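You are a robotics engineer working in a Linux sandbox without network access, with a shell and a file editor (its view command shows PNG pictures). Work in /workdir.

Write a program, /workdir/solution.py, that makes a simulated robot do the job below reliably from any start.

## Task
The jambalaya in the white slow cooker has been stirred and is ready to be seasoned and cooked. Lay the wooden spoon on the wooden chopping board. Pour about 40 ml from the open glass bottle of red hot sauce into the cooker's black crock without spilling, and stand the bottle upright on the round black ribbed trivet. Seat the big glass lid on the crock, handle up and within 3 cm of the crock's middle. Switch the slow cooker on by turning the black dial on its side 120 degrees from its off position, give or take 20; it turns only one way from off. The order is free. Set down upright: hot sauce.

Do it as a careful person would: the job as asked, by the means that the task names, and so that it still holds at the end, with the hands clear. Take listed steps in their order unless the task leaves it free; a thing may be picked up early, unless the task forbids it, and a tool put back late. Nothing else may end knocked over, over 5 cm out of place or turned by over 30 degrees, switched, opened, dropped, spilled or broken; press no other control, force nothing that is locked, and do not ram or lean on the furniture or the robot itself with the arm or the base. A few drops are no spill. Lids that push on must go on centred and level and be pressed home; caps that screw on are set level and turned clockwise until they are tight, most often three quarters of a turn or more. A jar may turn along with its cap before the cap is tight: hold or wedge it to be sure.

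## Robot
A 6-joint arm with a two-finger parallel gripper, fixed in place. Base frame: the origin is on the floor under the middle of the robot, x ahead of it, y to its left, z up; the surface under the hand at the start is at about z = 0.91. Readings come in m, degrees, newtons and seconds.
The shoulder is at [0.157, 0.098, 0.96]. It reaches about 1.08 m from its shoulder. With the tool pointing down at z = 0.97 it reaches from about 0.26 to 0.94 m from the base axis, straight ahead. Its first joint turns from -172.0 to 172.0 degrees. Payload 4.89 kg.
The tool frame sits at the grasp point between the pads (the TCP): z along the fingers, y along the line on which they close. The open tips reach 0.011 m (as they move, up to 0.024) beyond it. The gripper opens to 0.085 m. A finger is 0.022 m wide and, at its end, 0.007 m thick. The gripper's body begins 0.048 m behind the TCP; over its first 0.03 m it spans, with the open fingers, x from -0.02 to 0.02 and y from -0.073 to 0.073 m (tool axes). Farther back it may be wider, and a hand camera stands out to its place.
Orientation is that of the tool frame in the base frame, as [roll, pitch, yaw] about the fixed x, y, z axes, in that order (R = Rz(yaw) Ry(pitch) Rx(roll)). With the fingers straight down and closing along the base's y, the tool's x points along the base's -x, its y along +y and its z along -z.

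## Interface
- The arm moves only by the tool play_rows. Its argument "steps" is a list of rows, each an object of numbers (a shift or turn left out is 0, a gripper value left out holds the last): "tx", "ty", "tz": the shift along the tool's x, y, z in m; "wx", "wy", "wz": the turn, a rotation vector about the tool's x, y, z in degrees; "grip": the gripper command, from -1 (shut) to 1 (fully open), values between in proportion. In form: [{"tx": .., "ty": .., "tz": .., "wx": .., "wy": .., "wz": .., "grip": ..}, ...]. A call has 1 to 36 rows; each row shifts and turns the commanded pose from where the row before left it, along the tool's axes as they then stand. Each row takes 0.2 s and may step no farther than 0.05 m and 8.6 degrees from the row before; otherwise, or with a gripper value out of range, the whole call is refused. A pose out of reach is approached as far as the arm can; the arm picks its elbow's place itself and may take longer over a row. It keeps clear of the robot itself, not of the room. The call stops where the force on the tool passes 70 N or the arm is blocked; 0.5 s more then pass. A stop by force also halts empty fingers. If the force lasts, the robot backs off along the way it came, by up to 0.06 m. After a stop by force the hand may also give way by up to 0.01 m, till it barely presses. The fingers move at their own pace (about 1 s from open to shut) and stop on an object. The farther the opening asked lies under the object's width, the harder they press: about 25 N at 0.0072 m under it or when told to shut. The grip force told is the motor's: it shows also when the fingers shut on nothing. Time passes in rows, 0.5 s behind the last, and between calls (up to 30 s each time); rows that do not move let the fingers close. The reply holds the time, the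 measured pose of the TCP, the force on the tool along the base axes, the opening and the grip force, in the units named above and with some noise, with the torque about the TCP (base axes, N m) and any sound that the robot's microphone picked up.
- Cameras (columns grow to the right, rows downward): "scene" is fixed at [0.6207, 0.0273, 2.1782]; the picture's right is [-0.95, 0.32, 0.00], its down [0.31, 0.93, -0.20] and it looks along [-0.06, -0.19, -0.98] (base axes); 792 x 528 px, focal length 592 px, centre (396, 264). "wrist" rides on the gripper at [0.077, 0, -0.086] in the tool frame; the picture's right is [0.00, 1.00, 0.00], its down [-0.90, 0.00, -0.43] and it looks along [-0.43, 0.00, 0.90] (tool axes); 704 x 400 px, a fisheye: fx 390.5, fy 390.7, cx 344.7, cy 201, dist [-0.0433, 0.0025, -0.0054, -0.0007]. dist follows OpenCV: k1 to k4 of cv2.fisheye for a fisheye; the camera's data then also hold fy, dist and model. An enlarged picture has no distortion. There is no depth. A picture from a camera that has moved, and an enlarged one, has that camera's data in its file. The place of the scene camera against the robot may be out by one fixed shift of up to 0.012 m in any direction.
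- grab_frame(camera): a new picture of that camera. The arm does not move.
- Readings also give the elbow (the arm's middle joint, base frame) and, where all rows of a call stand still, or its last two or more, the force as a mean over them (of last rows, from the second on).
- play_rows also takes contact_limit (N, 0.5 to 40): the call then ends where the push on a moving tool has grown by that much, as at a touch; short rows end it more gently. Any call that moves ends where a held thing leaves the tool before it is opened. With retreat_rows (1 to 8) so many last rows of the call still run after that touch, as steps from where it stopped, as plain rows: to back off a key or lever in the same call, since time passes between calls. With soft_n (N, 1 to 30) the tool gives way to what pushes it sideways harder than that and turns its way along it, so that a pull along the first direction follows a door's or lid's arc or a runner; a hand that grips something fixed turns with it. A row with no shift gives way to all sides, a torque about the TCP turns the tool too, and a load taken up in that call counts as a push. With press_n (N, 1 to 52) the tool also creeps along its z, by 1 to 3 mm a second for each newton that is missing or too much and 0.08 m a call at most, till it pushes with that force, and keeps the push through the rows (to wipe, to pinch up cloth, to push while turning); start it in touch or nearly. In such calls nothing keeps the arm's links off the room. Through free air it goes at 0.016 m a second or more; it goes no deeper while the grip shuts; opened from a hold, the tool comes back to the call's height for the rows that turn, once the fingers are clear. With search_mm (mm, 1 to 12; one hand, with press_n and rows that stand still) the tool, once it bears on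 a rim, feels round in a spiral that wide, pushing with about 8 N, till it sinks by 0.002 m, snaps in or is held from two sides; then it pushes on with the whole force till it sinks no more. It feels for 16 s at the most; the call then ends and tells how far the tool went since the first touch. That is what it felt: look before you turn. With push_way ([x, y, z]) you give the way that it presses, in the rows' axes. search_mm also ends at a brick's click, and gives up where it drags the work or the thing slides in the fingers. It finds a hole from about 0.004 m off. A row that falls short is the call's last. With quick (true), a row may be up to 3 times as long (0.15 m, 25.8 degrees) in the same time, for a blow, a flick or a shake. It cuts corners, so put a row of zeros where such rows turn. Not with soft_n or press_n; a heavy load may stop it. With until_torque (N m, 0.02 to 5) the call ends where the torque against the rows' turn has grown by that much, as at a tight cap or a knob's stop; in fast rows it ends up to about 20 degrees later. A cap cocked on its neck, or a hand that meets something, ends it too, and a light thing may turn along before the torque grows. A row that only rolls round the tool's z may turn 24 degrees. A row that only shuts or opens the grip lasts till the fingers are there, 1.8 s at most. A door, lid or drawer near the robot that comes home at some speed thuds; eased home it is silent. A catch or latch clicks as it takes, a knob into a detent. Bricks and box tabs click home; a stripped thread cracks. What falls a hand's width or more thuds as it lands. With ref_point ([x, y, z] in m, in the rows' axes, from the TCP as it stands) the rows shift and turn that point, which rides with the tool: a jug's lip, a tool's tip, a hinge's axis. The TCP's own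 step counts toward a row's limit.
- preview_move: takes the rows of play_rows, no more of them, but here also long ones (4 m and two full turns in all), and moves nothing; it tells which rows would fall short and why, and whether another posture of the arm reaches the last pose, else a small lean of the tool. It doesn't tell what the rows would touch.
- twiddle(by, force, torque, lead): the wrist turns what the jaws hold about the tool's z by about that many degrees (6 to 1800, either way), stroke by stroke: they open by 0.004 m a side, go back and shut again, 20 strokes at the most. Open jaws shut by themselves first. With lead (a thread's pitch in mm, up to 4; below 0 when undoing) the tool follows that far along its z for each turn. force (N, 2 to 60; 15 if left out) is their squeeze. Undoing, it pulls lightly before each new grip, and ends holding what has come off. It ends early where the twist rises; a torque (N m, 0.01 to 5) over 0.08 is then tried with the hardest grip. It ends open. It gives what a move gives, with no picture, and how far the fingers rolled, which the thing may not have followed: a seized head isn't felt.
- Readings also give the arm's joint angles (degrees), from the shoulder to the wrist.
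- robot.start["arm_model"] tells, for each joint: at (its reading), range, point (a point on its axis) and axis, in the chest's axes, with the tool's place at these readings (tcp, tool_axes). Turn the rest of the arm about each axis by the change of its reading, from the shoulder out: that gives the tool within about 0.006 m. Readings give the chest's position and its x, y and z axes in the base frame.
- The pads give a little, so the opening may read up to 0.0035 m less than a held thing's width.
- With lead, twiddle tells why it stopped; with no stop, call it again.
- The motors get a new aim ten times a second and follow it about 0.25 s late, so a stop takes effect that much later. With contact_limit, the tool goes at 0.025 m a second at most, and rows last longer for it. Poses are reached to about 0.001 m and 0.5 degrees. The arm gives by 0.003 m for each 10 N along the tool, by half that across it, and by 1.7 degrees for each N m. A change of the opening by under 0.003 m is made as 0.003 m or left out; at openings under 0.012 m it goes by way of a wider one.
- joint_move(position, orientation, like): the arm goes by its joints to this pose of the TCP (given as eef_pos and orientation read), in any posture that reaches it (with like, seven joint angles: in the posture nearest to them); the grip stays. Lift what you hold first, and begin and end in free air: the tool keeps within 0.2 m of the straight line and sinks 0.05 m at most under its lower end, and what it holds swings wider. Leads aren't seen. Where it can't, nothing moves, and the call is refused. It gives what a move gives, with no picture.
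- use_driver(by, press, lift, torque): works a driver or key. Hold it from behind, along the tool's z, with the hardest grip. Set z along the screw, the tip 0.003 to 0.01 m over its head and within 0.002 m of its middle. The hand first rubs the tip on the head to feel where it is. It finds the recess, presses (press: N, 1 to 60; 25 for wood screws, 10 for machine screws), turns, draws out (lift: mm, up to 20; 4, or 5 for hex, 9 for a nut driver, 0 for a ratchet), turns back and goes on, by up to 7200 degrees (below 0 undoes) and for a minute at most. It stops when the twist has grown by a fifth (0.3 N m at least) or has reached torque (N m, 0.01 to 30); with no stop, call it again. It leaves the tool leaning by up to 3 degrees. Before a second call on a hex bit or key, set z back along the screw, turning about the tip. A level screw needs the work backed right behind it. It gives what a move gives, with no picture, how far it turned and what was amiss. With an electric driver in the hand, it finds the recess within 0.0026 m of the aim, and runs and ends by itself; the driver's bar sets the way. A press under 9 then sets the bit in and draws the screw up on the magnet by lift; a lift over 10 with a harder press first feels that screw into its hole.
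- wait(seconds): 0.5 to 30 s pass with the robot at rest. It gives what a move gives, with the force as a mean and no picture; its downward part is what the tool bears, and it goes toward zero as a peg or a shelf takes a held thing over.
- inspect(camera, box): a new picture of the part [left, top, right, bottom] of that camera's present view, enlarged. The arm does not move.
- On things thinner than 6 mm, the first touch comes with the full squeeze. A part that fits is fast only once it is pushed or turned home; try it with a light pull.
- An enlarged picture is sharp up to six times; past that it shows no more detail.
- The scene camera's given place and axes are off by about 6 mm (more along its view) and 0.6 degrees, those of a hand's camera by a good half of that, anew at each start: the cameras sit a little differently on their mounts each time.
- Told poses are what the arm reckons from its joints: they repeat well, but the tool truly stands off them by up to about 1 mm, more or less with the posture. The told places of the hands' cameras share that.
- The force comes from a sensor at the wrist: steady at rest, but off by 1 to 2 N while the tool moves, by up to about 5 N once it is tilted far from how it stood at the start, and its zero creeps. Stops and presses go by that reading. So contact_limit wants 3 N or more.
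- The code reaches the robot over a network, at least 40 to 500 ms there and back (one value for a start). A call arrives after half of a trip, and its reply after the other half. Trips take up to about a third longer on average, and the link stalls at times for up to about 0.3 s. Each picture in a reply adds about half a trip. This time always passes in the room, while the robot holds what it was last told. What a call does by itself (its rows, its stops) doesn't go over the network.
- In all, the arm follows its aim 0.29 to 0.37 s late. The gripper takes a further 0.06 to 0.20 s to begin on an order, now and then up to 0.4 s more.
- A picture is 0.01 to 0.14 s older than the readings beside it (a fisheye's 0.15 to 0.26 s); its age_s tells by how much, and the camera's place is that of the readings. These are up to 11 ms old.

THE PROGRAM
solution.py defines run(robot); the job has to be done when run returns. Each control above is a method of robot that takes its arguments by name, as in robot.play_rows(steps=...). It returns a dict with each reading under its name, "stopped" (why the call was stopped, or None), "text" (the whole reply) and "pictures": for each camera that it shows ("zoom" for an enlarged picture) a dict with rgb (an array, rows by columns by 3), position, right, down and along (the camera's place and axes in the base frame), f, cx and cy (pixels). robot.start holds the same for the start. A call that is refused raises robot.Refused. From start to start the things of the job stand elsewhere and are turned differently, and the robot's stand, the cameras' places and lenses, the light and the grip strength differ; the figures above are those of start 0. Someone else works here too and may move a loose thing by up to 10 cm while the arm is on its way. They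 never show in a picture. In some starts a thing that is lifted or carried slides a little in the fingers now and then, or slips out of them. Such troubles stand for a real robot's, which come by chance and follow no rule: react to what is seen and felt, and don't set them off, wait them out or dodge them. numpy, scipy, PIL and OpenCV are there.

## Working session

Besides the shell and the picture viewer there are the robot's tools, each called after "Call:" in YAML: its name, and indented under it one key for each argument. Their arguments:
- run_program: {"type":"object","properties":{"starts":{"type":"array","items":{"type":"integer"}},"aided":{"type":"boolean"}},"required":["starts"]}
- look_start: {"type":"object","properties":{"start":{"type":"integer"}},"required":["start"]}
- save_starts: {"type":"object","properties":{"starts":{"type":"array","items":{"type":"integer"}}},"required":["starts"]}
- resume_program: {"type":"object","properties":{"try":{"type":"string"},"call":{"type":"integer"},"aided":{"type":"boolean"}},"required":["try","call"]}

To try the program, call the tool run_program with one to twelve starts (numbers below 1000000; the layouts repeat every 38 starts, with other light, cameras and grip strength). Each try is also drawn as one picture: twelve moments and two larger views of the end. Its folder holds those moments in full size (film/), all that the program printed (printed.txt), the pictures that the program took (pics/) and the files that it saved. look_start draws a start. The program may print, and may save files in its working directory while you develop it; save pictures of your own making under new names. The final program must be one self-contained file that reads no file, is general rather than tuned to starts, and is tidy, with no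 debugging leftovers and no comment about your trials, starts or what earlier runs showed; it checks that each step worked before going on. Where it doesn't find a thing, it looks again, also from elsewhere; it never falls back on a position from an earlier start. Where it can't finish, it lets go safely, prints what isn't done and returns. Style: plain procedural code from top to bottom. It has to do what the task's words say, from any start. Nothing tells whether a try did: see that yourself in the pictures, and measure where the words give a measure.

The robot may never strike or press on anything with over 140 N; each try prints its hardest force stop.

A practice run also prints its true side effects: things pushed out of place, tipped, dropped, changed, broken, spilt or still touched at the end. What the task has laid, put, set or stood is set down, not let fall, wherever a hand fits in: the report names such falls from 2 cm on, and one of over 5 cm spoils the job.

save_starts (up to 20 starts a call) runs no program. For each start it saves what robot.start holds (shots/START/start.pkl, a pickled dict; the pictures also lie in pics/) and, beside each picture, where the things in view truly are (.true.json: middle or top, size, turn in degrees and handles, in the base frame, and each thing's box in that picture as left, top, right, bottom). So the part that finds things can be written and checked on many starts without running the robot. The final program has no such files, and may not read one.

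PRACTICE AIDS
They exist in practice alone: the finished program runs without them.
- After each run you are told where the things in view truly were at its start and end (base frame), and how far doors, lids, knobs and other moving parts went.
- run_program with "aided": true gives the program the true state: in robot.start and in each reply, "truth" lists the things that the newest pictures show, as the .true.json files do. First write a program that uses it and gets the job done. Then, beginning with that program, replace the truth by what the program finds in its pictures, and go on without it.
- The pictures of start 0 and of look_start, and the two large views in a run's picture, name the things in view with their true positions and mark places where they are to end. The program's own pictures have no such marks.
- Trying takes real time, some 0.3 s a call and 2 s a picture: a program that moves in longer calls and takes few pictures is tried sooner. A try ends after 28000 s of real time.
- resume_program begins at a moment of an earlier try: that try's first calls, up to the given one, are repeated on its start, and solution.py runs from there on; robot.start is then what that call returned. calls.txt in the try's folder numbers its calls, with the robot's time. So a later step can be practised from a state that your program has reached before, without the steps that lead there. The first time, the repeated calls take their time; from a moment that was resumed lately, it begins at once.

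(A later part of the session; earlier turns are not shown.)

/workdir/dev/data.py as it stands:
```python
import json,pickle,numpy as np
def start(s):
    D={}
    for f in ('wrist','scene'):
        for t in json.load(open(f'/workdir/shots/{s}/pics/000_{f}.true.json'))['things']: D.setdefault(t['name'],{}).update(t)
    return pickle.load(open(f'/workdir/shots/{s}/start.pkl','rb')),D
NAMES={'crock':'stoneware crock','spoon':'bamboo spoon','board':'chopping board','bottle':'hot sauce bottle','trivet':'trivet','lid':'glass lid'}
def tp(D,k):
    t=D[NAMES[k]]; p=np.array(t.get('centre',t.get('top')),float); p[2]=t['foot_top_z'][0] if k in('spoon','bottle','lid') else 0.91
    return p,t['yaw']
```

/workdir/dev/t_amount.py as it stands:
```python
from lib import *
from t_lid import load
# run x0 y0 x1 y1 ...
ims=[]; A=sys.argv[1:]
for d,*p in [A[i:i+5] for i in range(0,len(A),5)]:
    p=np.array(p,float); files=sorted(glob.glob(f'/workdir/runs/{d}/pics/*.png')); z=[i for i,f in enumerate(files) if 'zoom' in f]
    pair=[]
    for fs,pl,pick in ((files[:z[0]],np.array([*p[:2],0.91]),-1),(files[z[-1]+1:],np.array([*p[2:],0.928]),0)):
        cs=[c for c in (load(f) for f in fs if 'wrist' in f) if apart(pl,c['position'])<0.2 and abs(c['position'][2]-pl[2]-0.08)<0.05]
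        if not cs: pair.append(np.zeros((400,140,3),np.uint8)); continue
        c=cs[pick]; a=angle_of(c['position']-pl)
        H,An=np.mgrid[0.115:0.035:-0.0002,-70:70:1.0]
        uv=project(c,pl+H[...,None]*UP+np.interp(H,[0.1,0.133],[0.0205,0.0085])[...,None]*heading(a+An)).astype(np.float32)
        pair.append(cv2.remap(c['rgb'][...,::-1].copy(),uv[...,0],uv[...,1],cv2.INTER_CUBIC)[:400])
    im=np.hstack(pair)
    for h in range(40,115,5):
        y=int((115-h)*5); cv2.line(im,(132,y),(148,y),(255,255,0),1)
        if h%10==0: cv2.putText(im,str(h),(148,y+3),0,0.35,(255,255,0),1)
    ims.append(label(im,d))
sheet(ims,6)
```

```bash
cd /workdir && cut -c1-150 runs/033_start54/calls.txt | sed -n 1,200p | awk '{printf "%s | ", $0} END {print ""}' | cut -c1-7000; free -m; uptime; df -h /workdir /tmp | cat
```

```text
1 1.1 s wait | 2 1.1 s grab_frame | 3 7.4 s play_rows | 4 8.5 s wait | 5 8.6 s grab_frame | 6 12.4 s play_rows | 7 13.5 s wait | 8 13.6 s grab_frame | 9 17.6 s play_rows | 10 18.7 s wait | 11 18.8 s grab_frame | 12 21.1 s play_rows | 13 22.1 s wait | 14 22.2 s grab_frame | 15 24.0 s play_rows | 16 25.5 s play_rows | 17 26.6 s wait | 18 26.7 s grab_frame | 19 29.5 s play_rows | 20 30.6 s wait | 21 30.7 s grab_frame | 22 33.0 s play_rows | 23 35.6 s play_rows | 24 38.0 s play_rows | 25 41.4 s play_rows | 26 49.1 s play_rows | 27 53.0 s play_rows | 28 54.6 s play_rows | 29 56.9 s play_rows | 30 58.5 s play_rows | 31 60.4 s play_rows | 32 61.5 s wait | 33 61.5 s grab_frame | 34 66.7 s play_rows | 35 67.8 s wait | 36 67.8 s grab_frame | 37 69.9 s play_rows | 38 71.0 s wait | 39 71.1 s grab_frame | 40 72.1 s play_rows | 41 73.4 s play_rows | 42 74.5 s wait | 43 74.6 s grab_frame | 44 76.1 s play_rows | 45 77.1 s wait | 46 77.2 s grab_frame | 47 78.5 s play_rows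 | 48 81.1 s play_rows | 49 83.0 s play_rows | 50 86.5 s play_rows | 51 92.1 s play_rows | 52 93.2 s wait | 53 93.3 s grab_frame | 54 97.6 s play_rows | 55 102.7 s play_rows | 56 104.8 s wait | 57 105.8 s wait | 58 105.9 s inspect | 59 107.2 s play_rows | 60 109.3 s wait | 61 110.4 s wait | 62 110.5 s inspect | 63 113.1 s play_rows | 64 119.7 s wait | 65 121.8 s play_rows | 66 123.8 s wait | 67 124.9 s wait | 68 125.0 s inspect | 69 127.2 s play_rows | 70 133.8 s wait | 71 135.5 s play_rows | 72 137.6 s wait | 73 138.7 s wait | 74 138.8 s inspect | 75 140.6 s play_rows | 76 153.2 s play_rows | 77 154.3 s wait | 78 154.3 s grab_frame | 79 160.4 s play_rows | 80 167.0 s play_rows | 81 168.6 s play_rows | 82 170.9 s play_rows | 83 172.0 s play_rows | 84 174.1 s play_rows | 85 175.2 s wait | 86 175.3 s grab_frame | 87 177.5 s play_rows | 88 178.6 s wait | 89 178.7 s grab_frame | 90 179.7 s play_rows | 91 181.0 s play_rows | 92 182.1 s wait | 93 182.2 s grab_frame | 94 183.6 s play_rows | 95 184.7 s wait | 96 184.8 s grab_frame | 97 186.0 s play_rows | 98 188.7 s play_rows | 99 191.4 s play_rows | 100 194.9 s play_rows | 101 200.4 s play_rows | 102 201.4 s wait | 103 201.5 s grab_frame | 104 205.8 s play_rows | 105 210.9 s play_rows | 106 213.0 s wait | 107 214.1 s wait | 108 214.1 s inspect | 109 215.6 s play_rows | 110 217.7 s wait | 111 218.7 s wait | 112 218.8 s inspect | 113 220.1 s play_rows | 114 222.1 s wait | 115 223.2 s wait | 116 223.3 s inspect | 117 229.1 s play_rows | 118 236.9 s play_rows | 119 237.9 s wait | 120 238.0 s grab_frame | 121 239.2 s wait | 122 239.3 s grab_frame | 123 244.3 s play_rows | 124 248.5 s play_rows | 125 249.6 s wait | 126 249.6 s grab_frame | 127 251.4 s play_rows | 128 253.7 s play_rows | 129 254.8 s play_rows | 130 257.1 s play_rows |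 131 258.2 s wait | 132 258.3 s grab_frame | 133 262.9 s play_rows | 134 264.0 s wait | 135 264.1 s grab_frame | 136 268.6 s play_rows | 137 269.7 s wait | 138 269.8 s grab_frame | 139 274.7 s play_rows | 140 275.8 s wait | 141 275.9 s grab_frame | 142 276.9 s play_rows | 143 278.2 s play_rows | 144 279.3 s wait | 145 279.4 s grab_frame | 146 280.9 s play_rows | 147 281.9 s wait | 148 282.0 s grab_frame | 149 283.7 s play_rows | 150 286.6 s play_rows | 151 288.7 s play_rows | 152 292.1 s play_rows | 153 300.1 s play_rows | 154 301.6 s play_rows | 155 305.9 s play_rows | 156 307.0 s wait | 157 307.1 s grab_frame | 158 308.9 s play_rows | 159 311.2 s play_rows | 160 312.9 s play_rows | 161 315.1 s play_rows | 162 316.2 s wait | 163 316.3 s grab_frame | 164 317.9 s play_rows | 165 319.1 s wait | 166 319.1 s grab_frame | 167 322.6 s play_rows | 168 323.7 s wait | 169 323.8 s grab_frame | 170 327.6 s play_rows | 171 328.7 s wait | 172 328.8 s grab_frame | 173 330.6 s play_rows | 174 332.7 s play_rows | 175 334.4 s play_rows | 176 336.5 s play_rows | 177 339.2 s play_rows | 178 340.7 s play_rows | 179 342.3 s play_rows | 180 344.4 s play_rows | 181 347.1 s play_rows | 182 348.6 s play_rows | 183 350.3 s play_rows | 184 352.4 s play_rows | 185 355.0 s play_rows | 186 356.5 s play_rows | 187 358.2 s play_rows | 188 360.3 s play_rows | 189 363.1 s play_rows | 190 364.4 s play_rows | 191 365.7 s play_rows | 192 367.4 s play_rows | 193 369.3 s play_rows | 194 370.4 s wait | 195 370.5 s grab_frame | 196 376.8 s play_rows | 
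               total        used        free      shared  buff/cache   available
Mem:            3984         340        3698          13         139        3644
Swap:              0           0           0
 21:52:12 up 15:06,  0 users,  load average: 0.05, 0.01, 0.00
Filesystem      Size  Used Avail Use% Mounted on
/dev/vda        252G  5.2G   76G   7% /
/dev/vda        252G  5.2G   76G   7% /
```

```bash
cd /workdir && cat > dev/calls.py <<'E'
import sys
for d in sys.argv[1:]:
    last=0; out=[]
    for l in open(f'/workdir/runs/{d}/calls.txt'):
        n,t,_,k=l.split()[:4]; t=float(t)
        k={'wait':'w','grab_frame':'G','play_rows':'p','inspect':'Z'}.get(k,k)
        out.append(f"{'['+n+']' if int(n)%20==0 else ''}{k}{t-last:.1f}" if k not in 'GZ' or t-last>0.5 else k); last=t
    print(d, len(out), ' '.join(out).replace('w1.1 G','G').replace('w1.0 G','G').replace('w1.1 Z','Z').replace('w1.0 Z','Z')); print()
E
python dev/calls.py 033_start52 033_start53 033_start56 033_start57 033_start60 033_start61 033_start65; ls -la --time-style=full-iso runs/ | tail -18 | cut -c30-
```

```text
033_start52 246 G p5.0 G p3.9 G p3.9 G p2.3 G p1.9 p1.5 G p2.6 [20]G p2.6 p2.9 p1.9 p3.5 p7.7 p3.8 p1.7 p2.3 p1.7 p1.7 G p4.5 G p2.1 G [40]p1.0 p1.3 G p1.5 G p1.3 p2.7 p2.1 p3.5 p7.3 G p4.5 p5.1 w2.1 Z p1.3 [60]w2.1 Z p2.6 p12.9 G p7.3 p6.7 p1.7 p2.3 p1.1 p2.0 G p2.1 G p1.0 p1.3 [80]G p1.4 G p1.3 p2.7 p2.4 p3.5 p7.4 G p4.5 p5.1 w2.1 Z p1.5 w2.1 Z p2.1 w6.6 p1.7 w2.1 Z p1.2 w2.1 Z p2.3 p12.2 G p7.3 p6.6 p1.7 p2.3 p1.0 [120]p2.1 G p2.1 G p1.0 p1.3 G p1.5 G p1.2 p2.7 p2.5 p3.5 p4.9 G [140]p4.1 p5.2 w2.1 Z p1.7 w2.1 Z p1.8 w6.6 p1.7 w2.1 Z p1.8 w6.6 p1.7 w2.1 Z p1.8 w6.6 p1.7 w2.1 Z p5.8 p5.3 G w1.2 G p6.1 p4.0 G p1.8 p2.3 p1.1 [180]p1.9 G p3.9 G p4.5 G p1.7 G p1.1 p1.3 G p1.5 G p1.9 [200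]p2.7 p1.9 p3.5 p8.0 p1.9 p4.2 G p2.0 p2.3 p1.5 p1.7 G p1.5 G p3.5 G [220]p2.4 G p1.7 p2.1 p1.6 p1.7 p2.7 p2.4 p1.6 p1.7 p2.7 p1.9 p1.7 p2.3 p2.7 p1.9 p1.7 p2.3 p2.7 [240]p1.5 p1.3 p1.5 p2.1 G p5.4

033_start53 264 G p6.4 G p3.9 G p3.7 G p2.3 G p2.1 p1.6 G p2.4 [20]G p2.2 p2.9 p2.0 p3.6 p7.8 p3.6 p1.7 p2.3 p1.6 p2.0 G p4.4 G p2.3 G [40]p1.1 p1.4 G p1.5 G p1.3 p2.7 p1.9 p3.6 p6.7 G p4.9 p5.3 w2.0 Z p2.5 [60]p13.5 G p6.3 p6.6 p1.7 p2.4 p1.1 p2.3 G p2.5 G p1.0 p1.4 G p1.5 G p1.3 p2.7 p2.6 p3.5 p6.8 G p4.7 p5.1 w2.2 Z p1.5 w2.1 Z p1.9 w6.6 p1.5 [100]w2.1 Z p1.3 w2.0 Z p2.1 p12.8 G p6.4 p6.6 p1.7 p2.5 p1.1 p2.2 G p2.1 [120]G p1.1 p1.4 w1.2 G p1.4 G p1.3 p2.7 p1.9 p3.5 p3.8 G p4.1 p5.1 w2.1 Z p1.4 w2.1 Z p1.3 w2.1 Z p1.7 w6.6 p1.5 w2.1 Z p1.7 w6.6 p1.5 w2.1 Z p1.8 w6.6 p1.8 w2.1 Z p1.9 w6.6 p1.7 w2.1 Z p1.8 w6.6 p1.8 w2.0 Z p2.0 [180]w6.6 p1.8 w2.1 Z p6.1 p5.1 G w1.2 G p6.3 p4.0 G p1.8 p2.4 p1.1 p2.1 w1.2 G p4.2 G p5.7 G p2.3 G p1.1 p1.3 w1.2 G p1.5 G p1.7 p2.7 p2.1 [220]p3.5 p8.0 p2.8 p4.4 G p1.9 p2.3 p1.8 p1.7 G p1.5 G p3.5 G p2.5 G p1.6 p2.2 p1.7 p1.7 p2.7 p1.6 p1.7 p1.7 p2.8 p1.5 p1.8 p2.4 p2.7 p2.4 p1.7 p1.7 p2.8 p1.7 p1.4 [260]p1.5 p2.2 w1.2 G p5.6

033_start56 217 G p5.0 G p3.9 G p3.9 G p2.2 G p2.2 p1.6 G p2.9 [20]G p2.2 p3.1 p1.9 p3.6 p7.9 p4.0 p1.7 p2.4 p1.6 p1.8 G p5.1 G p2.4 G [40]p1.1 p1.3 w1.2 G p1.4 w1.2 G p1.3 p2.7 p2.0 p3.5 p5.8 G p4.5 p5.1 w2.1 Z p2.5 [60]w6.6 p2.0 w2.1 Z p2.1 w6.6 p1.9 w2.1 Z p1.9 p12.8 G p6.9 p6.6 p1.7 p2.4 p1.2 [80]p2.1 G p2.3 G p1.2 p1.3 G p1.5 G p1.3 p2.8 p1.9 p3.6 p5.6 G [100]p4.3 p5.2 w2.1 Z p1.5 w2.1 Z p1.3 w2.1 Z p6.1 p8.0 p1.1 G w1.3 G [120]p7.4 p3.4 G p1.8 p2.3 p1.2 p2.4 G p4.6 G p5.4 G p5.7 G p1.2 [140]p1.3 G p1.5 G p1.9 p2.8 p1.9 p3.6 p1.5 p2.0 p2.3 p1.8 p3.9 G p4.9 G [160]p5.2 G p1.2 p1.3 G p1.5 G p1.8 p2.9 p2.0 p3.6 p8.0 p2.1 p4.5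 G p2.1 [180]p2.3 p1.7 p1.8 G p1.6 G p3.6 G p2.5 G p1.9 p2.1 p2.0 p2.3 p2.8 p2.0 [200]p1.7 p1.8 p2.7 p2.4 p1.7 p1.8 p3.0 p2.4 p1.7 p2.4 p2.7 p2.2 p1.4 p1.5 p2.0 G p5.7

033_start57 383 G p7.2 w1.2 G p4.4 w1.3 G p4.4 w1.2 G p2.5 w1.3 G p2.2 p1.7 w1.3 G p2.8 [20]w1.3 G p2.4 p3.1 p1.9 p3.7 p7.9 p3.9 p1.9 p2.5 p1.9 p2.2 w1.3 G p4.9 w1.2 G p2.7 w1.3 G [40]p1.4 p1.5 w1.2 G p1.8 w1.2 G p1.5 p2.9 p2.5 p3.7 p4.9 w1.3 G p4.6 p5.5 w2.3 w1.2 Z p5.6 [60]w1.2 G p6.2 p5.5 p2.1 p2.4 p1.4 p2.2 w1.3 G p2.5 w1.3 G p1.4 p1.5 w1.2 G p1.7 w1.3 G [80]p1.5 p2.9 p2.1 p3.7 p4.9 w1.3 G p4.6 p5.3 w2.3 w1.2 Z p5.5 w1.3 G p5.9 p6.4 p1.9 p2.5 p1.3 [100]p2.2 w1.3 G p2.4 w1.2 G p1.3 p1.5 w1.3 G p1.7 w1.3 G p1.5 p2.9 p2.7 p3.8 p3.7 w1.2 G [120]p4.4 p5.3 w2.2 w1.3 Z p2.7 p14.1 w1.2 G p6.0 p6.5 p1.9 p2.5 p1.3 p8.0 w1.2 G p7.1 w1.3 G [140]p1.3 p1.5 w1.3 G p1.7 w1.3 G p1.5 p2.7 p2.5 p3.7 p3.9 w1.3 G p5.4 p5.3 w2.3 w1.3 Z p2.0 [160]w2.2 w1.3 Z p2.1 w6.8 p1.9 w2.2 w1.3 Z p1.4 w2.3 w1.2 Z p2.3 p13.5 w1.3 G p6.0 p6.6 p1.9 [180]p2.5 p1.3 p2.3 w1.2 G p2.5 w1.3 G p1.3 p1.5 w1.3 G p2.0 w1.3 G p1.5 p2.9 p2.7 p3.7 p5.9 [200]w1.2 G p4.8 p5.3 w2.2 w1.3 Z p5.5 w1.3 G p6.6 p3.9 p2.1 p2.5 p1.3 p2.3 w1.2 G p2.5 w1.3 G p1.3 p1.5 w1.3 G p1.8 w1.2 G p1.5 p2.9 p2.5 p3.7 p3.7 w1.3 G p5.5 p5.3 w2.3 w1.2 Z [240]p1.9 w2.3 w1.3 Z p2.2 w6.7 p1.7 w2.3 w1.3 Z p2.1 w6.8 p1.9 w2.3 w1.3 Z p2.1 w6.8 p1.9 w2.2 [260]w1.3 Z p2.1 w6.7 p1.9 w2.3 w1.3 Z p2.2 w6.8 p1.9 w2.2 w1.3 Z p2.2 w6.7 p1.9 w2.3 w1.3 Z [280]p6.3 p7.7 w1.3 G w1.5 G p8.1 p4.2 w1.3 G p2.1 p2.4 p1.3 p2.5 w1.3 G p4.8 w1.3 G p6.3 [300]w1.3 G p2.2 w1.2 G p1.4 p1.5 w1.2 G p1.8 w1.2 G p2.2 p3.0 p2.1 p3.7 p2.2 p2.1 p2.5 p1.9 [320]p5.1 w1.3 G p6.4 w1.2 G p6.8 w1.3 G p1.4 p1.7 w1.3 G p1.8 w1.2 G p2.0 p3.1 p2.1 p3.7 [340]p8.2 p3.2 p4.6 w1.3 G p2.3 p2.5 p1.7 p2.0 w1.3 G p1.8 w1.2 G p3.8 w1.3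 G p4.4 w1.2 G [360]p2.1 p2.3 p2.1 p2.3 p3.8 p2.5 p1.9 p2.3 p2.9 p1.7 p1.9 p2.3 p2.9 p1.7 p1.9 p2.3 p2.9 p2.1 p1.7 p1.7 [380]p2.1 w1.3 G p6.6

033_start60 314 G p5.6 G p4.0 G p4.0 w1.3 G p2.2 G p1.9 p1.6 w1.2 G p2.9 [20]G p2.4 p2.9 p2.0 p3.6 p8.1 p3.9 p2.0 p2.4 p1.8 p2.0 G p4.5 G p2.1 w1.2 G [40]p1.1 p1.4 G p1.6 G p1.3 p2.9 p2.7 p3.6 p5.2 G p4.4 p5.3 w2.1 Z p1.4 [60]w2.1 Z p2.8 p13.3 G p6.2 p5.9 p1.8 p2.4 p1.2 p2.0 G p2.2 G p1.1 p1.4 [80]w1.2 G p1.5 w1.2 G p1.3 p2.8 p2.7 p3.7 p5.4 G p4.4 p5.2 w2.1 Z p1.5 w2.2 Z p1.9 w6.6 p1.8 w2.1 Z p1.4 w2.1 Z p2.2 p13.8 G p6.2 p5.4 p1.9 p2.4 p1.1 [120]p2.1 G p2.2 G p1.2 p1.4 G p1.5 G p1.4 p2.8 p2.7 p3.6 p3.8 G [140]p4.2 p5.2 w2.2 Z p1.6 w2.1 Z p1.9 w6.7 p1.8 w2.1 Z p1.1 w2.1 w1.2 Z p2.1 [160]w6.7 p1.8 w2.1 w1.2 Z p1.2 w2.1 w1.2 Z p2.1 w6.6 p1.8 w2.1 Z p1.2 w2.1 Z p2.2 [180]w6.6 p2.1 w2.1 Z p5.9 p6.1 G w1.3 G p6.7 p3.4 G p1.9 p2.4 p1.2 p2.4 G p4.6 G p5.2 p6.1 G w1.7 G p7.1 p4.6 G p2.6 G p2.7 G [220]p4.6 G p4.1 G p4.7 G p4.0 G p6.4 G p5.5 G p7.5 G p4.5 G p6.6 G p8.2 p1.4 w1.2 G p3.2 G p2.0 G p6.3 G [260]p1.2 p1.4 G p1.6 G p1.8 p2.8 p2.0 p3.6 p8.1 p3.2 p4.2 G p1.9 p2.4 p1.8 p1.8 [280]G p1.6 w1.2 G p3.6 G p4.0 G p1.8 p2.2 p2.0 p2.2 p2.9 p1.5 p1.9 p2.3 p2.8 [300]p1.8 p1.9 p2.3 p2.8 p1.8 p1.8 p1.6 p2.8 p1.8 p1.6 p1.6 p2.1 G p6.0

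033_start61 228 G p5.5 G p4.0 G p4.0 G p2.3 w1.3 G p2.1 p1.6 G p2.3 [20]G p2.4 p2.8 p2.0 p3.5 p8.1 p3.9 p1.6 p2.4 p1.7 p1.8 G p5.0 G p2.2 G [40]p1.2 p1.4 G p1.6 G p1.3 p2.8 p1.9 p3.6 p5.6 G p4.4 p5.2 w2.1 Z p1.3 [60]w2.1 Z p2.8 p13.4 G p6.9 p6.6 p1.7 p2.4 p1.2 p2.2 G p2.2 G p1.1 p1.4 [80]G p1.5 G p1.4 p2.9 p2.5 p3.6 p5.7 G p4.4 p5.2 w2.1 Z p1.3 w2.1 Z p2.1 w6.6 p1.8 w2.1 Z p1.3 w2.1 Z p2.3 p12.5 w1.2 G p7.0 p6.3 p1.8 p2.4 p1.2 [120]p2.0 G p2.2 G p1.2 p1.4 G p1.5 G p1.4 p2.8 p2.6 p3.6 p5.0 G [140]p4.2 p5.2 w2.1 Z p1.8 w2.1 Z p5.9 p6.2 G w1.3 G p6.6 p3.9 G p1.9 [160]p2.4 p1.2 p2.4 G p4.6 G p5.0 G p1.8 G p1.2 p1.4 G p1.5 G p2.0 p2.8 p2.1 p3.6 p8.0 p2.0 p3.8 G p1.9 p2.4 p1.6 p1.5 G p1.7 G p3.6 [200]G p2.8 G p1.8 p2.2 p2.0 p2.2 p2.8 p1.6 p1.8 p2.5 p3.0 p1.6 p1.8 p1.8 p2.8 p1.4 p1.8 [220]p2.3 p2.8 p1.6 p1.6 p1.6 p2.2 G p5.7

033_start65 270 G p6.3 w1.2 G p4.0 G p4.1 G p2.2 w1.3 G p2.0 p1.5 w1.2 G p2.4 [20]G p2.6 p2.8 p1.8 p3.6 p7.6 p3.8 p1.8 p2.4 p1.8 p1.7 w1.2 G p4.3 G p2.8 G [40]p1.1 p1.4 w1.2 G p1.5 G p1.3 p2.8 p2.7 p3.6 p6.8 G p4.6 p5.2 w2.2 Z p1.5 [60]w2.1 Z p2.4 p13.5 G p6.4 p6.5 p2.0 p2.5 p1.2 p2.6 G p2.8 G p1.2 p1.4 [80]G p1.5 G p1.4 p2.8 p2.6 p3.6 p6.8 G p5.0 p5.3 w2.1 Z p1.5 w2.2 Z p1.3 w2.1 Z p2.0 w6.6 p1.6 w2.1 Z p1.4 w2.2 Z p2.1 p12.9 w1.2 G p6.3 [120]p6.7 p1.8 p2.3 p1.2 p2.2 G p2.1 G p1.2 p1.4 G p1.5 G p1.3 p2.8 p2.7 [140]p3.6 p4.8 G p4.2 p5.2 w2.1 Z p1.6 w2.1 Z p1.3 w2.2 Z p1.3 w2.1 Z p1.8 w6.6 p1.6 w2.1 Z p1.7 w6.6 p1.6 w2.1 Z p1.7 w6.6 p1.8 w2.0 Z p1.9 [180]w6.7 p1.7 w2.1 w1.2 Z p1.9 w6.6 p1.8 w2.1 w1.2 Z p6.3 p6.4 G w1.2 G p6.4 p4.0 G p2.0 p2.4 p1.1 p2.3 G p4.4 G p5.2 G p2.0 G p1.2 p1.4 G [220]p1.6 G p1.8 p3.0 p2.0 p3.6 p8.1 p4.2 p4.5 G p2.1 p2.4 p1.6 p1.8 G p1.6 G p3.6 G p2.7 G p2.2 p1.9 p1.8 p1.8 p2.9 p2.0 p1.8 p2.5 p2.8 p2.0 p1.9 p2.5 p2.8 [260]p1.8 p1.7 p2.5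 p2.8 p2.4 p1.4 p1.6 p2.0 G p5.7

6 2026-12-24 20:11:39.739434548 +0000 031_start45
6 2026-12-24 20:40:49.011498482 +0000 032_start38
6 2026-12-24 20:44:18.687506146 +0000 032_start39
6 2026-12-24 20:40:35.059497972 +0000 032_start46
6 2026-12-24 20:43:00.539503289 +0000 032_start47
6 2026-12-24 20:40:05.139496879 +0000 032_start48
6 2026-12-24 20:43:16.763503882 +0000 032_start49
6 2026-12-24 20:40:39.335498128 +0000 032_start59
6 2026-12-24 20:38:31.571493459 +0000 032_start62
6 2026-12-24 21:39:41.151627579 +0000 033_start52
6 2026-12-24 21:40:25.923629215 +0000 033_start53
6 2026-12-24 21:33:33.367614137 +0000 033_start54
6 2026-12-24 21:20:07.703584690 +0000 033_start55
6 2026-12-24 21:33:59.559615094 +0000 033_start56
6 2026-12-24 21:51:27.763653405 +0000 033_start57
6 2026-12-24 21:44:24.923637951 +0000 033_start60
6 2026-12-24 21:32:16.027611310 +0000 033_start61
6 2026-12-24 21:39:51.603627961 +0000 033_start65
```

```bash
cd /workdir && ls runs/033_start57/pics | grep png | tr '\n' ' '; cat dev/sheet.py; cat dev/lib.py | head -60
```

```text
000_scene.png 000_wrist.png 002_scene.png 006_wrist.png 010_wrist.png 014_wrist.png 018_wrist.png 023_wrist.png 026_wrist.png 043_wrist.png 047_wrist.png 051_wrist.png 055_wrist.png 059_wrist.png 069_wrist.png 075_zoom.png 079_wrist.png 090_wrist.png 093_wrist.png 098_wrist.png 101_wrist.png 110_wrist.png 116_zoom.png 120_wrist.png 129_wrist.png 133_wrist.png 137_wrist.png 140_wrist.png 148_wrist.png 154_zoom.png 160_wrist.png 170_wrist.png 173_wrist.png 177_wrist.png 181_wrist.png 189_wrist.png 194_zoom.png 199_zoom.png 205_zoom.png 210_zoom.png 215_wrist.png 224_wrist.png 227_wrist.png 232_wrist.png 235_wrist.png 243_wrist.png 248_zoom.png 251_wrist.png 260_wrist.png 263_wrist.png 267_wrist.png 271_wrist.png 278_wrist.png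 284_zoom.png 288_zoom.png 294_zoom.png 301_zoom.png 307_zoom.png 314_zoom.png 320_zoom.png 327_zoom.png 331_wrist.png 333_wrist.png 337_wrist.png 344_wrist.png 347_wrist.png 350_wrist.png 353_wrist.png 357_wrist.png 360_wrist.png 372_wrist.png 375_wrist.png 379_wrist.png 383_wrist.png 386_wrist.png 395_wrist.png 402_wrist.png 405_wrist.png 408_wrist.png 411_wrist.png 435_wrist.png import sys,cv2,numpy as np
# sheet.py dir n1 n2 ... -> view/a.png
d=sys.argv[1]; ims=[]
import glob
for n in sys.argv[2:]:
    f=glob.glob(f'{d}/pics/{int(n):03d}_*.png')[0]; im=cv2.imread(f); im=cv2.resize(im,(528,300)); cv2.putText(im,n,(5,20),0,0.7,(0,255,0),2); ims.append(im)
while len(ims)%3: ims.append(0*ims[0])
cv2.imwrite('/workdir/view/a.png',np.vstack([np.hstack(ims[i:i+3]) for i in range(0,len(ims),3)]))
import sys,pickle,glob,os,time
sys.path.insert(0,'/workdir/dev')
import data
G={}
for f in sorted(glob.glob('/workdir/src/[a-y]_*.py')): exec(compile(open(f).read(),f,'exec'),globals())
def mkjob(now,st=None):
    j=SimpleNamespace(now=now,things={},holding=None,load=np.zeros((0,4)),covered=False)
    if st: vars(j).update(st)
    return j
def truth(T):
    out={}
    for k,t in T.items():
        if k=='dial': out[k]=(np.array(t['centre']),angle_of(-np.array(t['axis']))); continue
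        p=np.array(t.get('centre',t.get('top')),float); p[2]=t['foot_top_z'][0] if k in('spoon','bottle','lid') else 0.91
        out[k]=(p,t['yaw'])
    return out
def starts(rng=range(40)):
    for s in rng:
        r,D=data.start(s)
        yield s,r,truth({k:D[n] for k,n in data.NAMES.items() if n in D})
def logs(pattern,tags):
    for d in sorted(sum([glob.glob('/workdir/'+g) for g in pattern.split(',')],[])):
        if not os.path.exists(d+'/log.pkl'): continue
        for i,(tag,c,T,now,n,st) in enumerate(pickle.load(open(d+'/log.pkl','rb'))):
            if any(tag.startswith(t) for t in tags): yield f'{d.split("/")[-1]}/{i}:{tag}',c,truth(T),mkjob(now,st),T
def sheet(ims,cols,path='/workdir/view/a.png',W=None):
    if W: ims=[cv2.resize(i,(W,int(W*i.shape[0]/i.shape[1])),interpolation=cv2.INTER_AREA) for i in ims]
    H=max(i.shape[0] for i in ims);W=max(i.shape[1] for i in ims)
    ims=[cv2.copyMakeBorder(i,0,H-i.shape[0],0,W-i.shape[1],cv2.BORDER_CONSTANT) for i in ims]
    while len(ims)%cols: ims.append(ims[0]*0)
    cv2.imwrite(path,np.vstack([np.hstack(ims[i:i+cols]) for i in range(0,len(ims),cols)]))
def label(im,t):
    im=np.ascontiguousarray(im); cv2.putText(im,str(t),(4,22),0,0.7,(0,255,255),2); return im
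def mapim(v):
    v=v['maps']
    im=np.dstack([(v['dark']+1)*100,(v['wood']+1)*127,(v['red']+1)*127]); im[np.isnan(im)]=90; return im.astype(np.uint8)

np.set_printoptions(suppress=True,linewidth=200,precision=3)
def prep(job,c,load=True): return masked(with_maps(c),robot_balls(job))
def crock_balls(p): return np.array([[*(p+UP*h),0.14] for h in (0.13,0.17)])

def calib(c,job):
    t=tool_pose(job); f=refine(with_maps(c),fingers_shape(),t,t[1].T*0.002,spread=5); return t[1].T@(t[0]-f.place),f.score
CAL={}
def calibrated(n,c,job):
    d=n.split('/')[0]
    if d not in CAL: CAL[d]=max([calib(cc,j) for _,cc,_,j,_ in logs('runs/'+d,['']) if cc.get('model')=='fisheye' and j.now['opening']>0.084][:6],key=lambda x:x[1])[0]
    return {**c,'position':c['position']+tool_pose(job)[1]@CAL[d]} if np.linalg.norm(c['position']-tool_pose(job)[0])<0.2 else c
```

View /workdir/runs/033_start57/film.png

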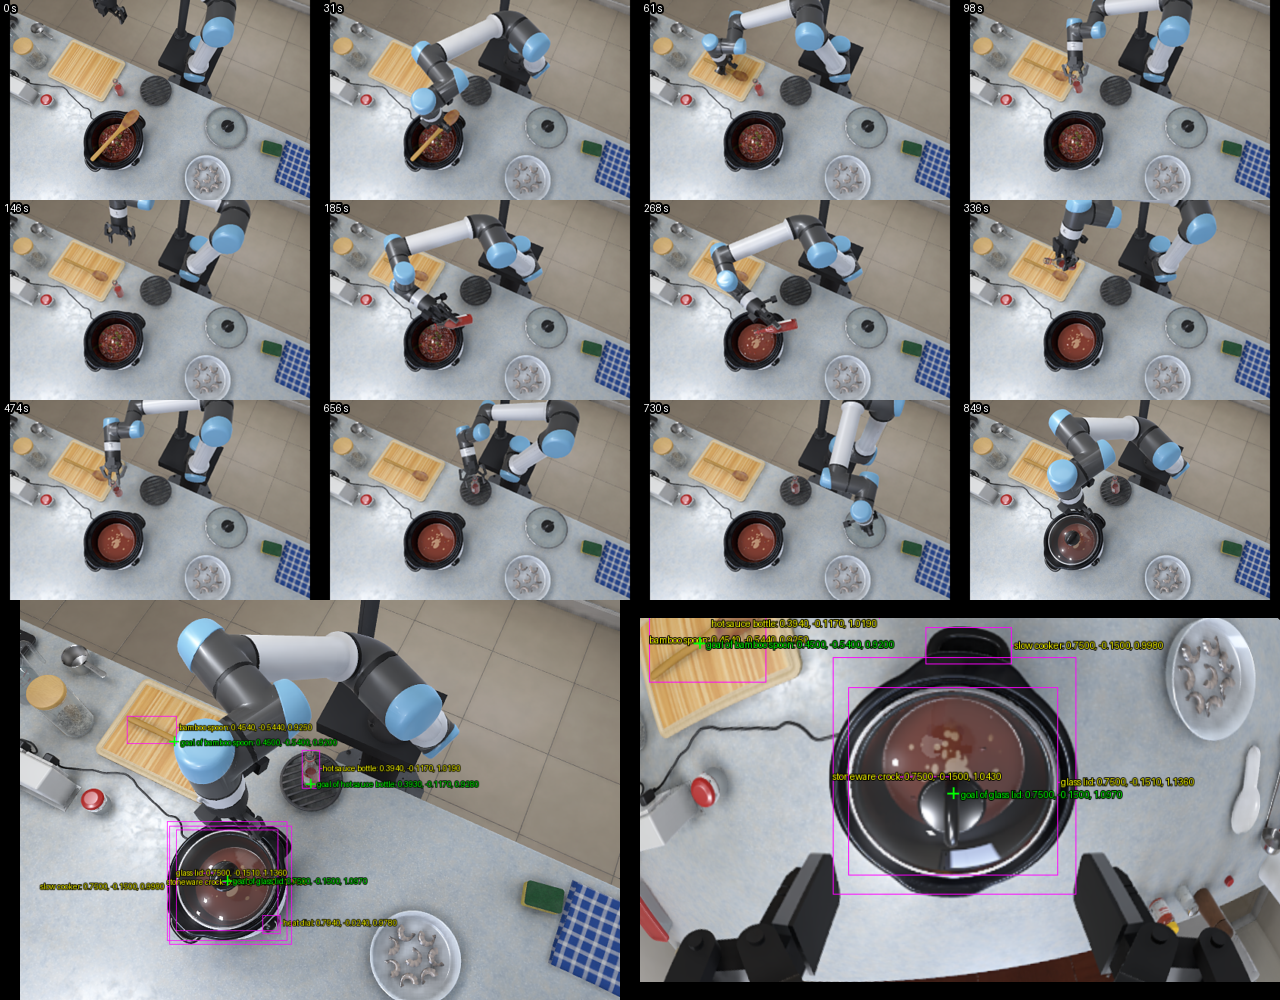

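```bash
cd /workdir && python dev/sheet.py runs/033_start57 69 75 79 110 116 120 148 154 160 243 248 251 278 284 327
```

```text
(no output)
```

View /workdir/view/a.png

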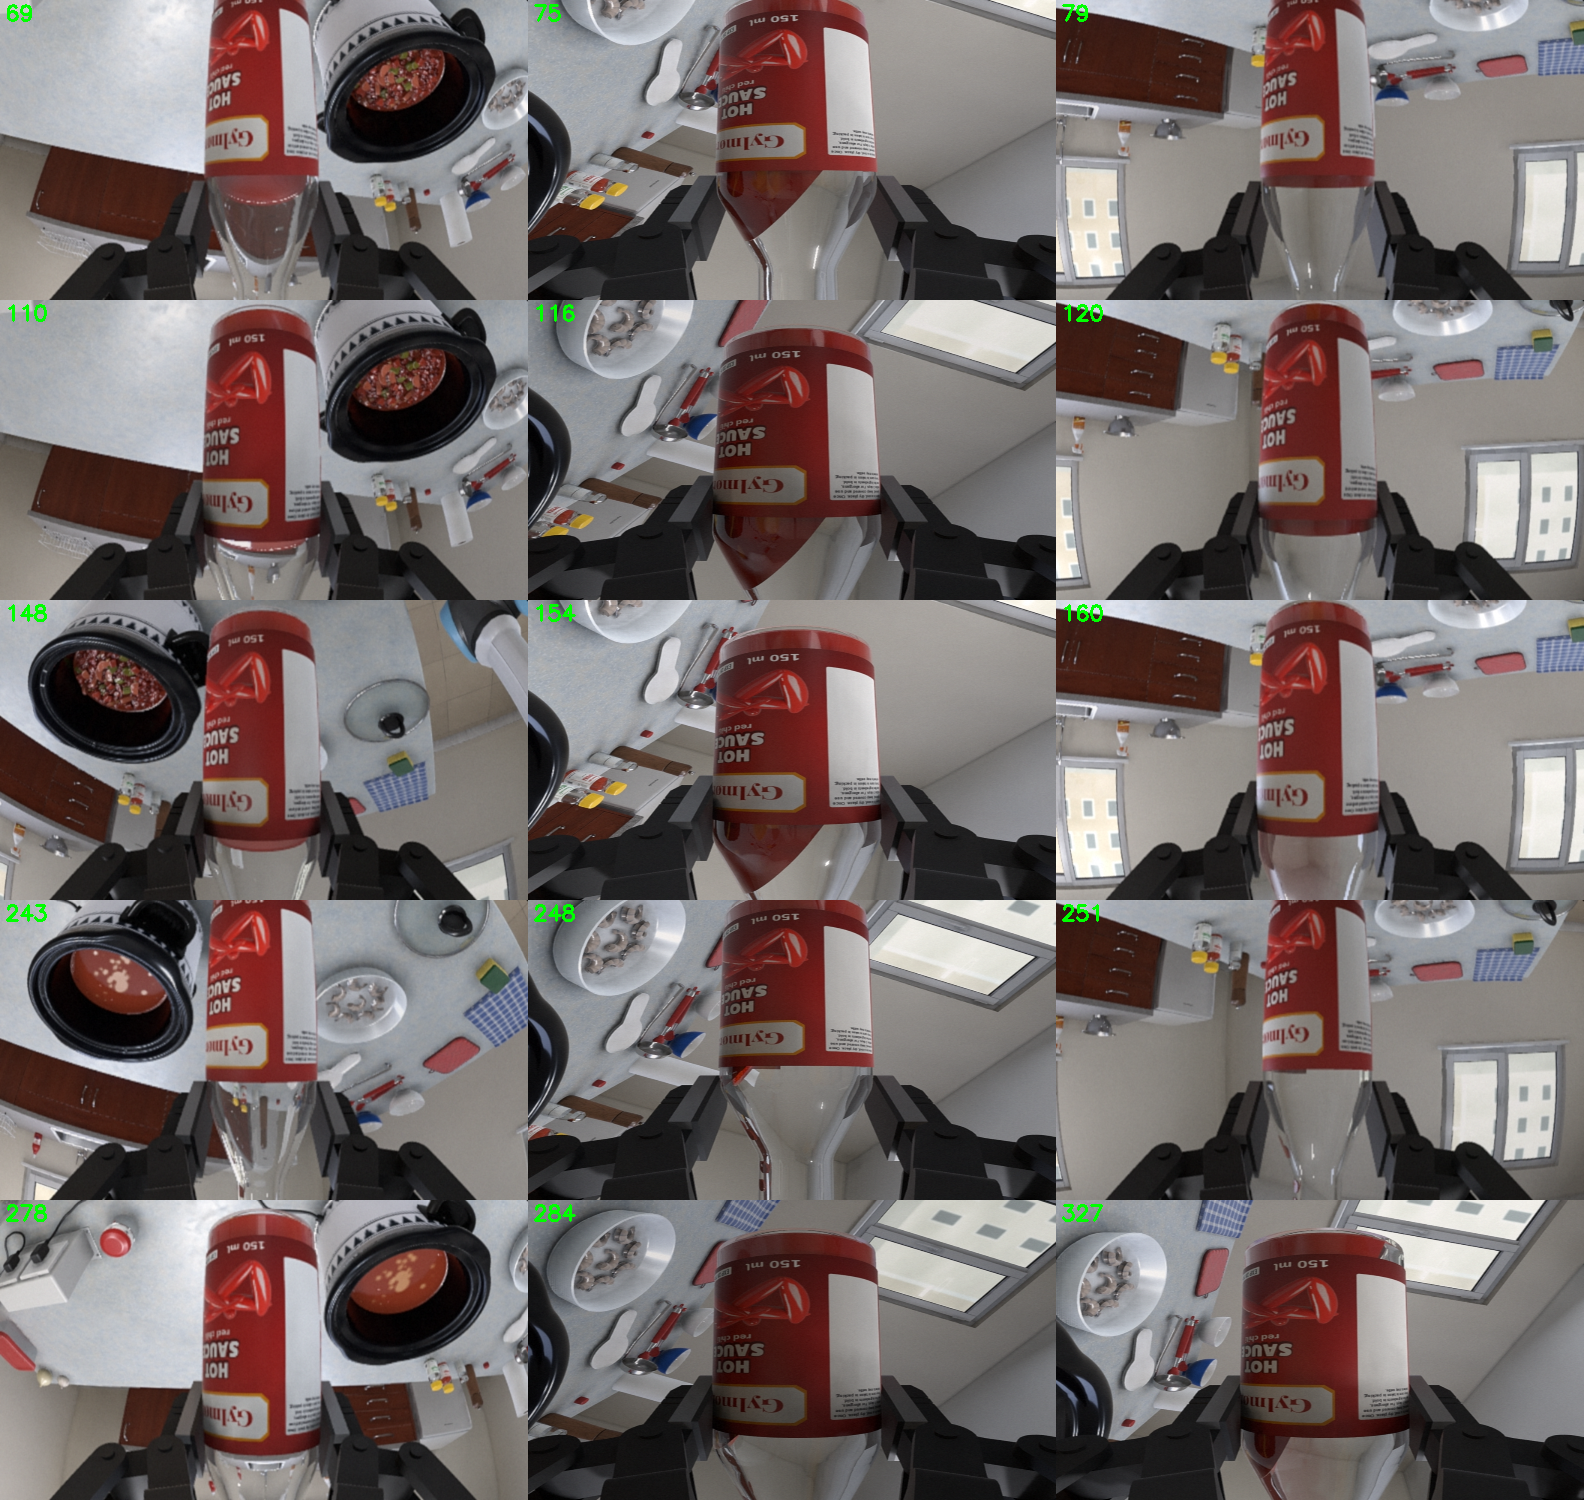

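```bash
cd /workdir/dev && python t_amount.py 033_start52 0.393 -0.387 0.501 -0.205 033_start53 0.485 -0.354 0.483 -0.116 033_start54 0.428 -0.242 0.381 -0.065 033_start55 0.32 -0.287 0.391 -0.094 033_start56 0.366 -0.352 0.414 -0.185 033_start60 0.547 0.067 0.314 0.247 033_start61 0.372 -0.388 0.394 -0.175 033_start65 0.426 -0.433 0.407 -0.255; cat ../runs/033_start57/pics/116_zoom.json; sed -n 1,25p t_lid.py; ls
```

```text
{"position": [0.5785, -0.1696, 1.1952], "right": [-0.4069, 0.1989, 0.8915], "down": [0.7533, -0.4789, 0.4507], "along": [0.5166, 0.8551, 0.045], "f": 542.2, "cx": 351.1, "cy": 354.1, "age_s": 0.205}from lib import *
import json
def load(f):
    c=json.load(open(f[:-4]+'.json')); c={k:(np.array(v) if isinstance(v,list) else v) for k,v in c.items()}
    c['rgb']=cv2.imread(f)[...,::-1].copy(); return c
if __name__=='__main__':
    d='/workdir/runs/023_start71/pics/'
    true=np.array([0.483,0.146,0.91])
    for n in ('002_scene','132_scene','135_wrist','152_wrist','170_wrist','173_wrist'):
        c=with_maps(load(d+n+'.png'))
        for f in search(c,'lid',true,0.03,keep=1):
            print(n,f.place,'%.2f'%f.score,[round(float(likeness(c,[(1,*t[1:])],f.place[None],f.pose[1][None])[0][0]),2) for t in lid_shape()])
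        if 'scene' in n:
            for f in search(c,'lid',SHOULDER*[1,1,0]+COUNTER*UP,0.82,keep=5):
                print('   ',f.place,'%.2f'%f.score,[round(float(likeness(c,[(1,*t[1:])],f.place[None],f.pose[1][None])[0][0]),2) for t in lid_shape()])
    ims=[]
    for n in ('002_scene','135_wrist','173_wrist'):
        c=load(d+n+'.png'); u,v=project(c,true+0.02*UP).astype(int); r=55 if 'scene' in n else 130
        ims.append(cv2.resize(c['rgb'][max(v-r,0):v+r,u-r:u+r,::-1],(520,520),interpolation=cv2.INTER_CUBIC))
    sheet(ims,3)
aided1.py
aided2.py
botsearch.py
brief.sh
calls.py
data.py
dialsearch.py
e1.py
e2.py
e3.py
e4.py
exp1.py
exp_head.py
fake.py
kin.py
level.py
lib.py
mk.sh
mont.py
rect.py
sheet.py
sheet2.py
showlog.py
spy.py
t1.py
t_amount.py
t_botopt.py
t_col.py
t_crocklevel.py
t_crop.py
t_dial.py
t_dialopt.py
t_dialroom.py
t_fail.py
t_false.py
t_fing.py
t_foot.py
t_force.py
t_gauge2.py
t_gauge3.py
t_gauge4.py
t_gauge5.py
t_handle.py
t_held.py
t_hold.py
t_hold2.py
t_level.py
t_lid.py
t_lid2.py
t_lid3.py
t_lid4.py
t_lidview.py
t_maps.py
t_r2.py
t_rect.py
t_ref.py
t_ring.py
t_ring2.py
t_route.py
t_scene.py
t_sens.py
t_slide.py
t_spoon.py
t_spoon2.py
t_spoon3.py
t_tilt.py
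t_tip.py
t_upright.py
t_vol.py
t_vol2.py
t_vol3.py
t_vol4.py
t_wrist.py
tab.py
tilts.py
weigh.py
```

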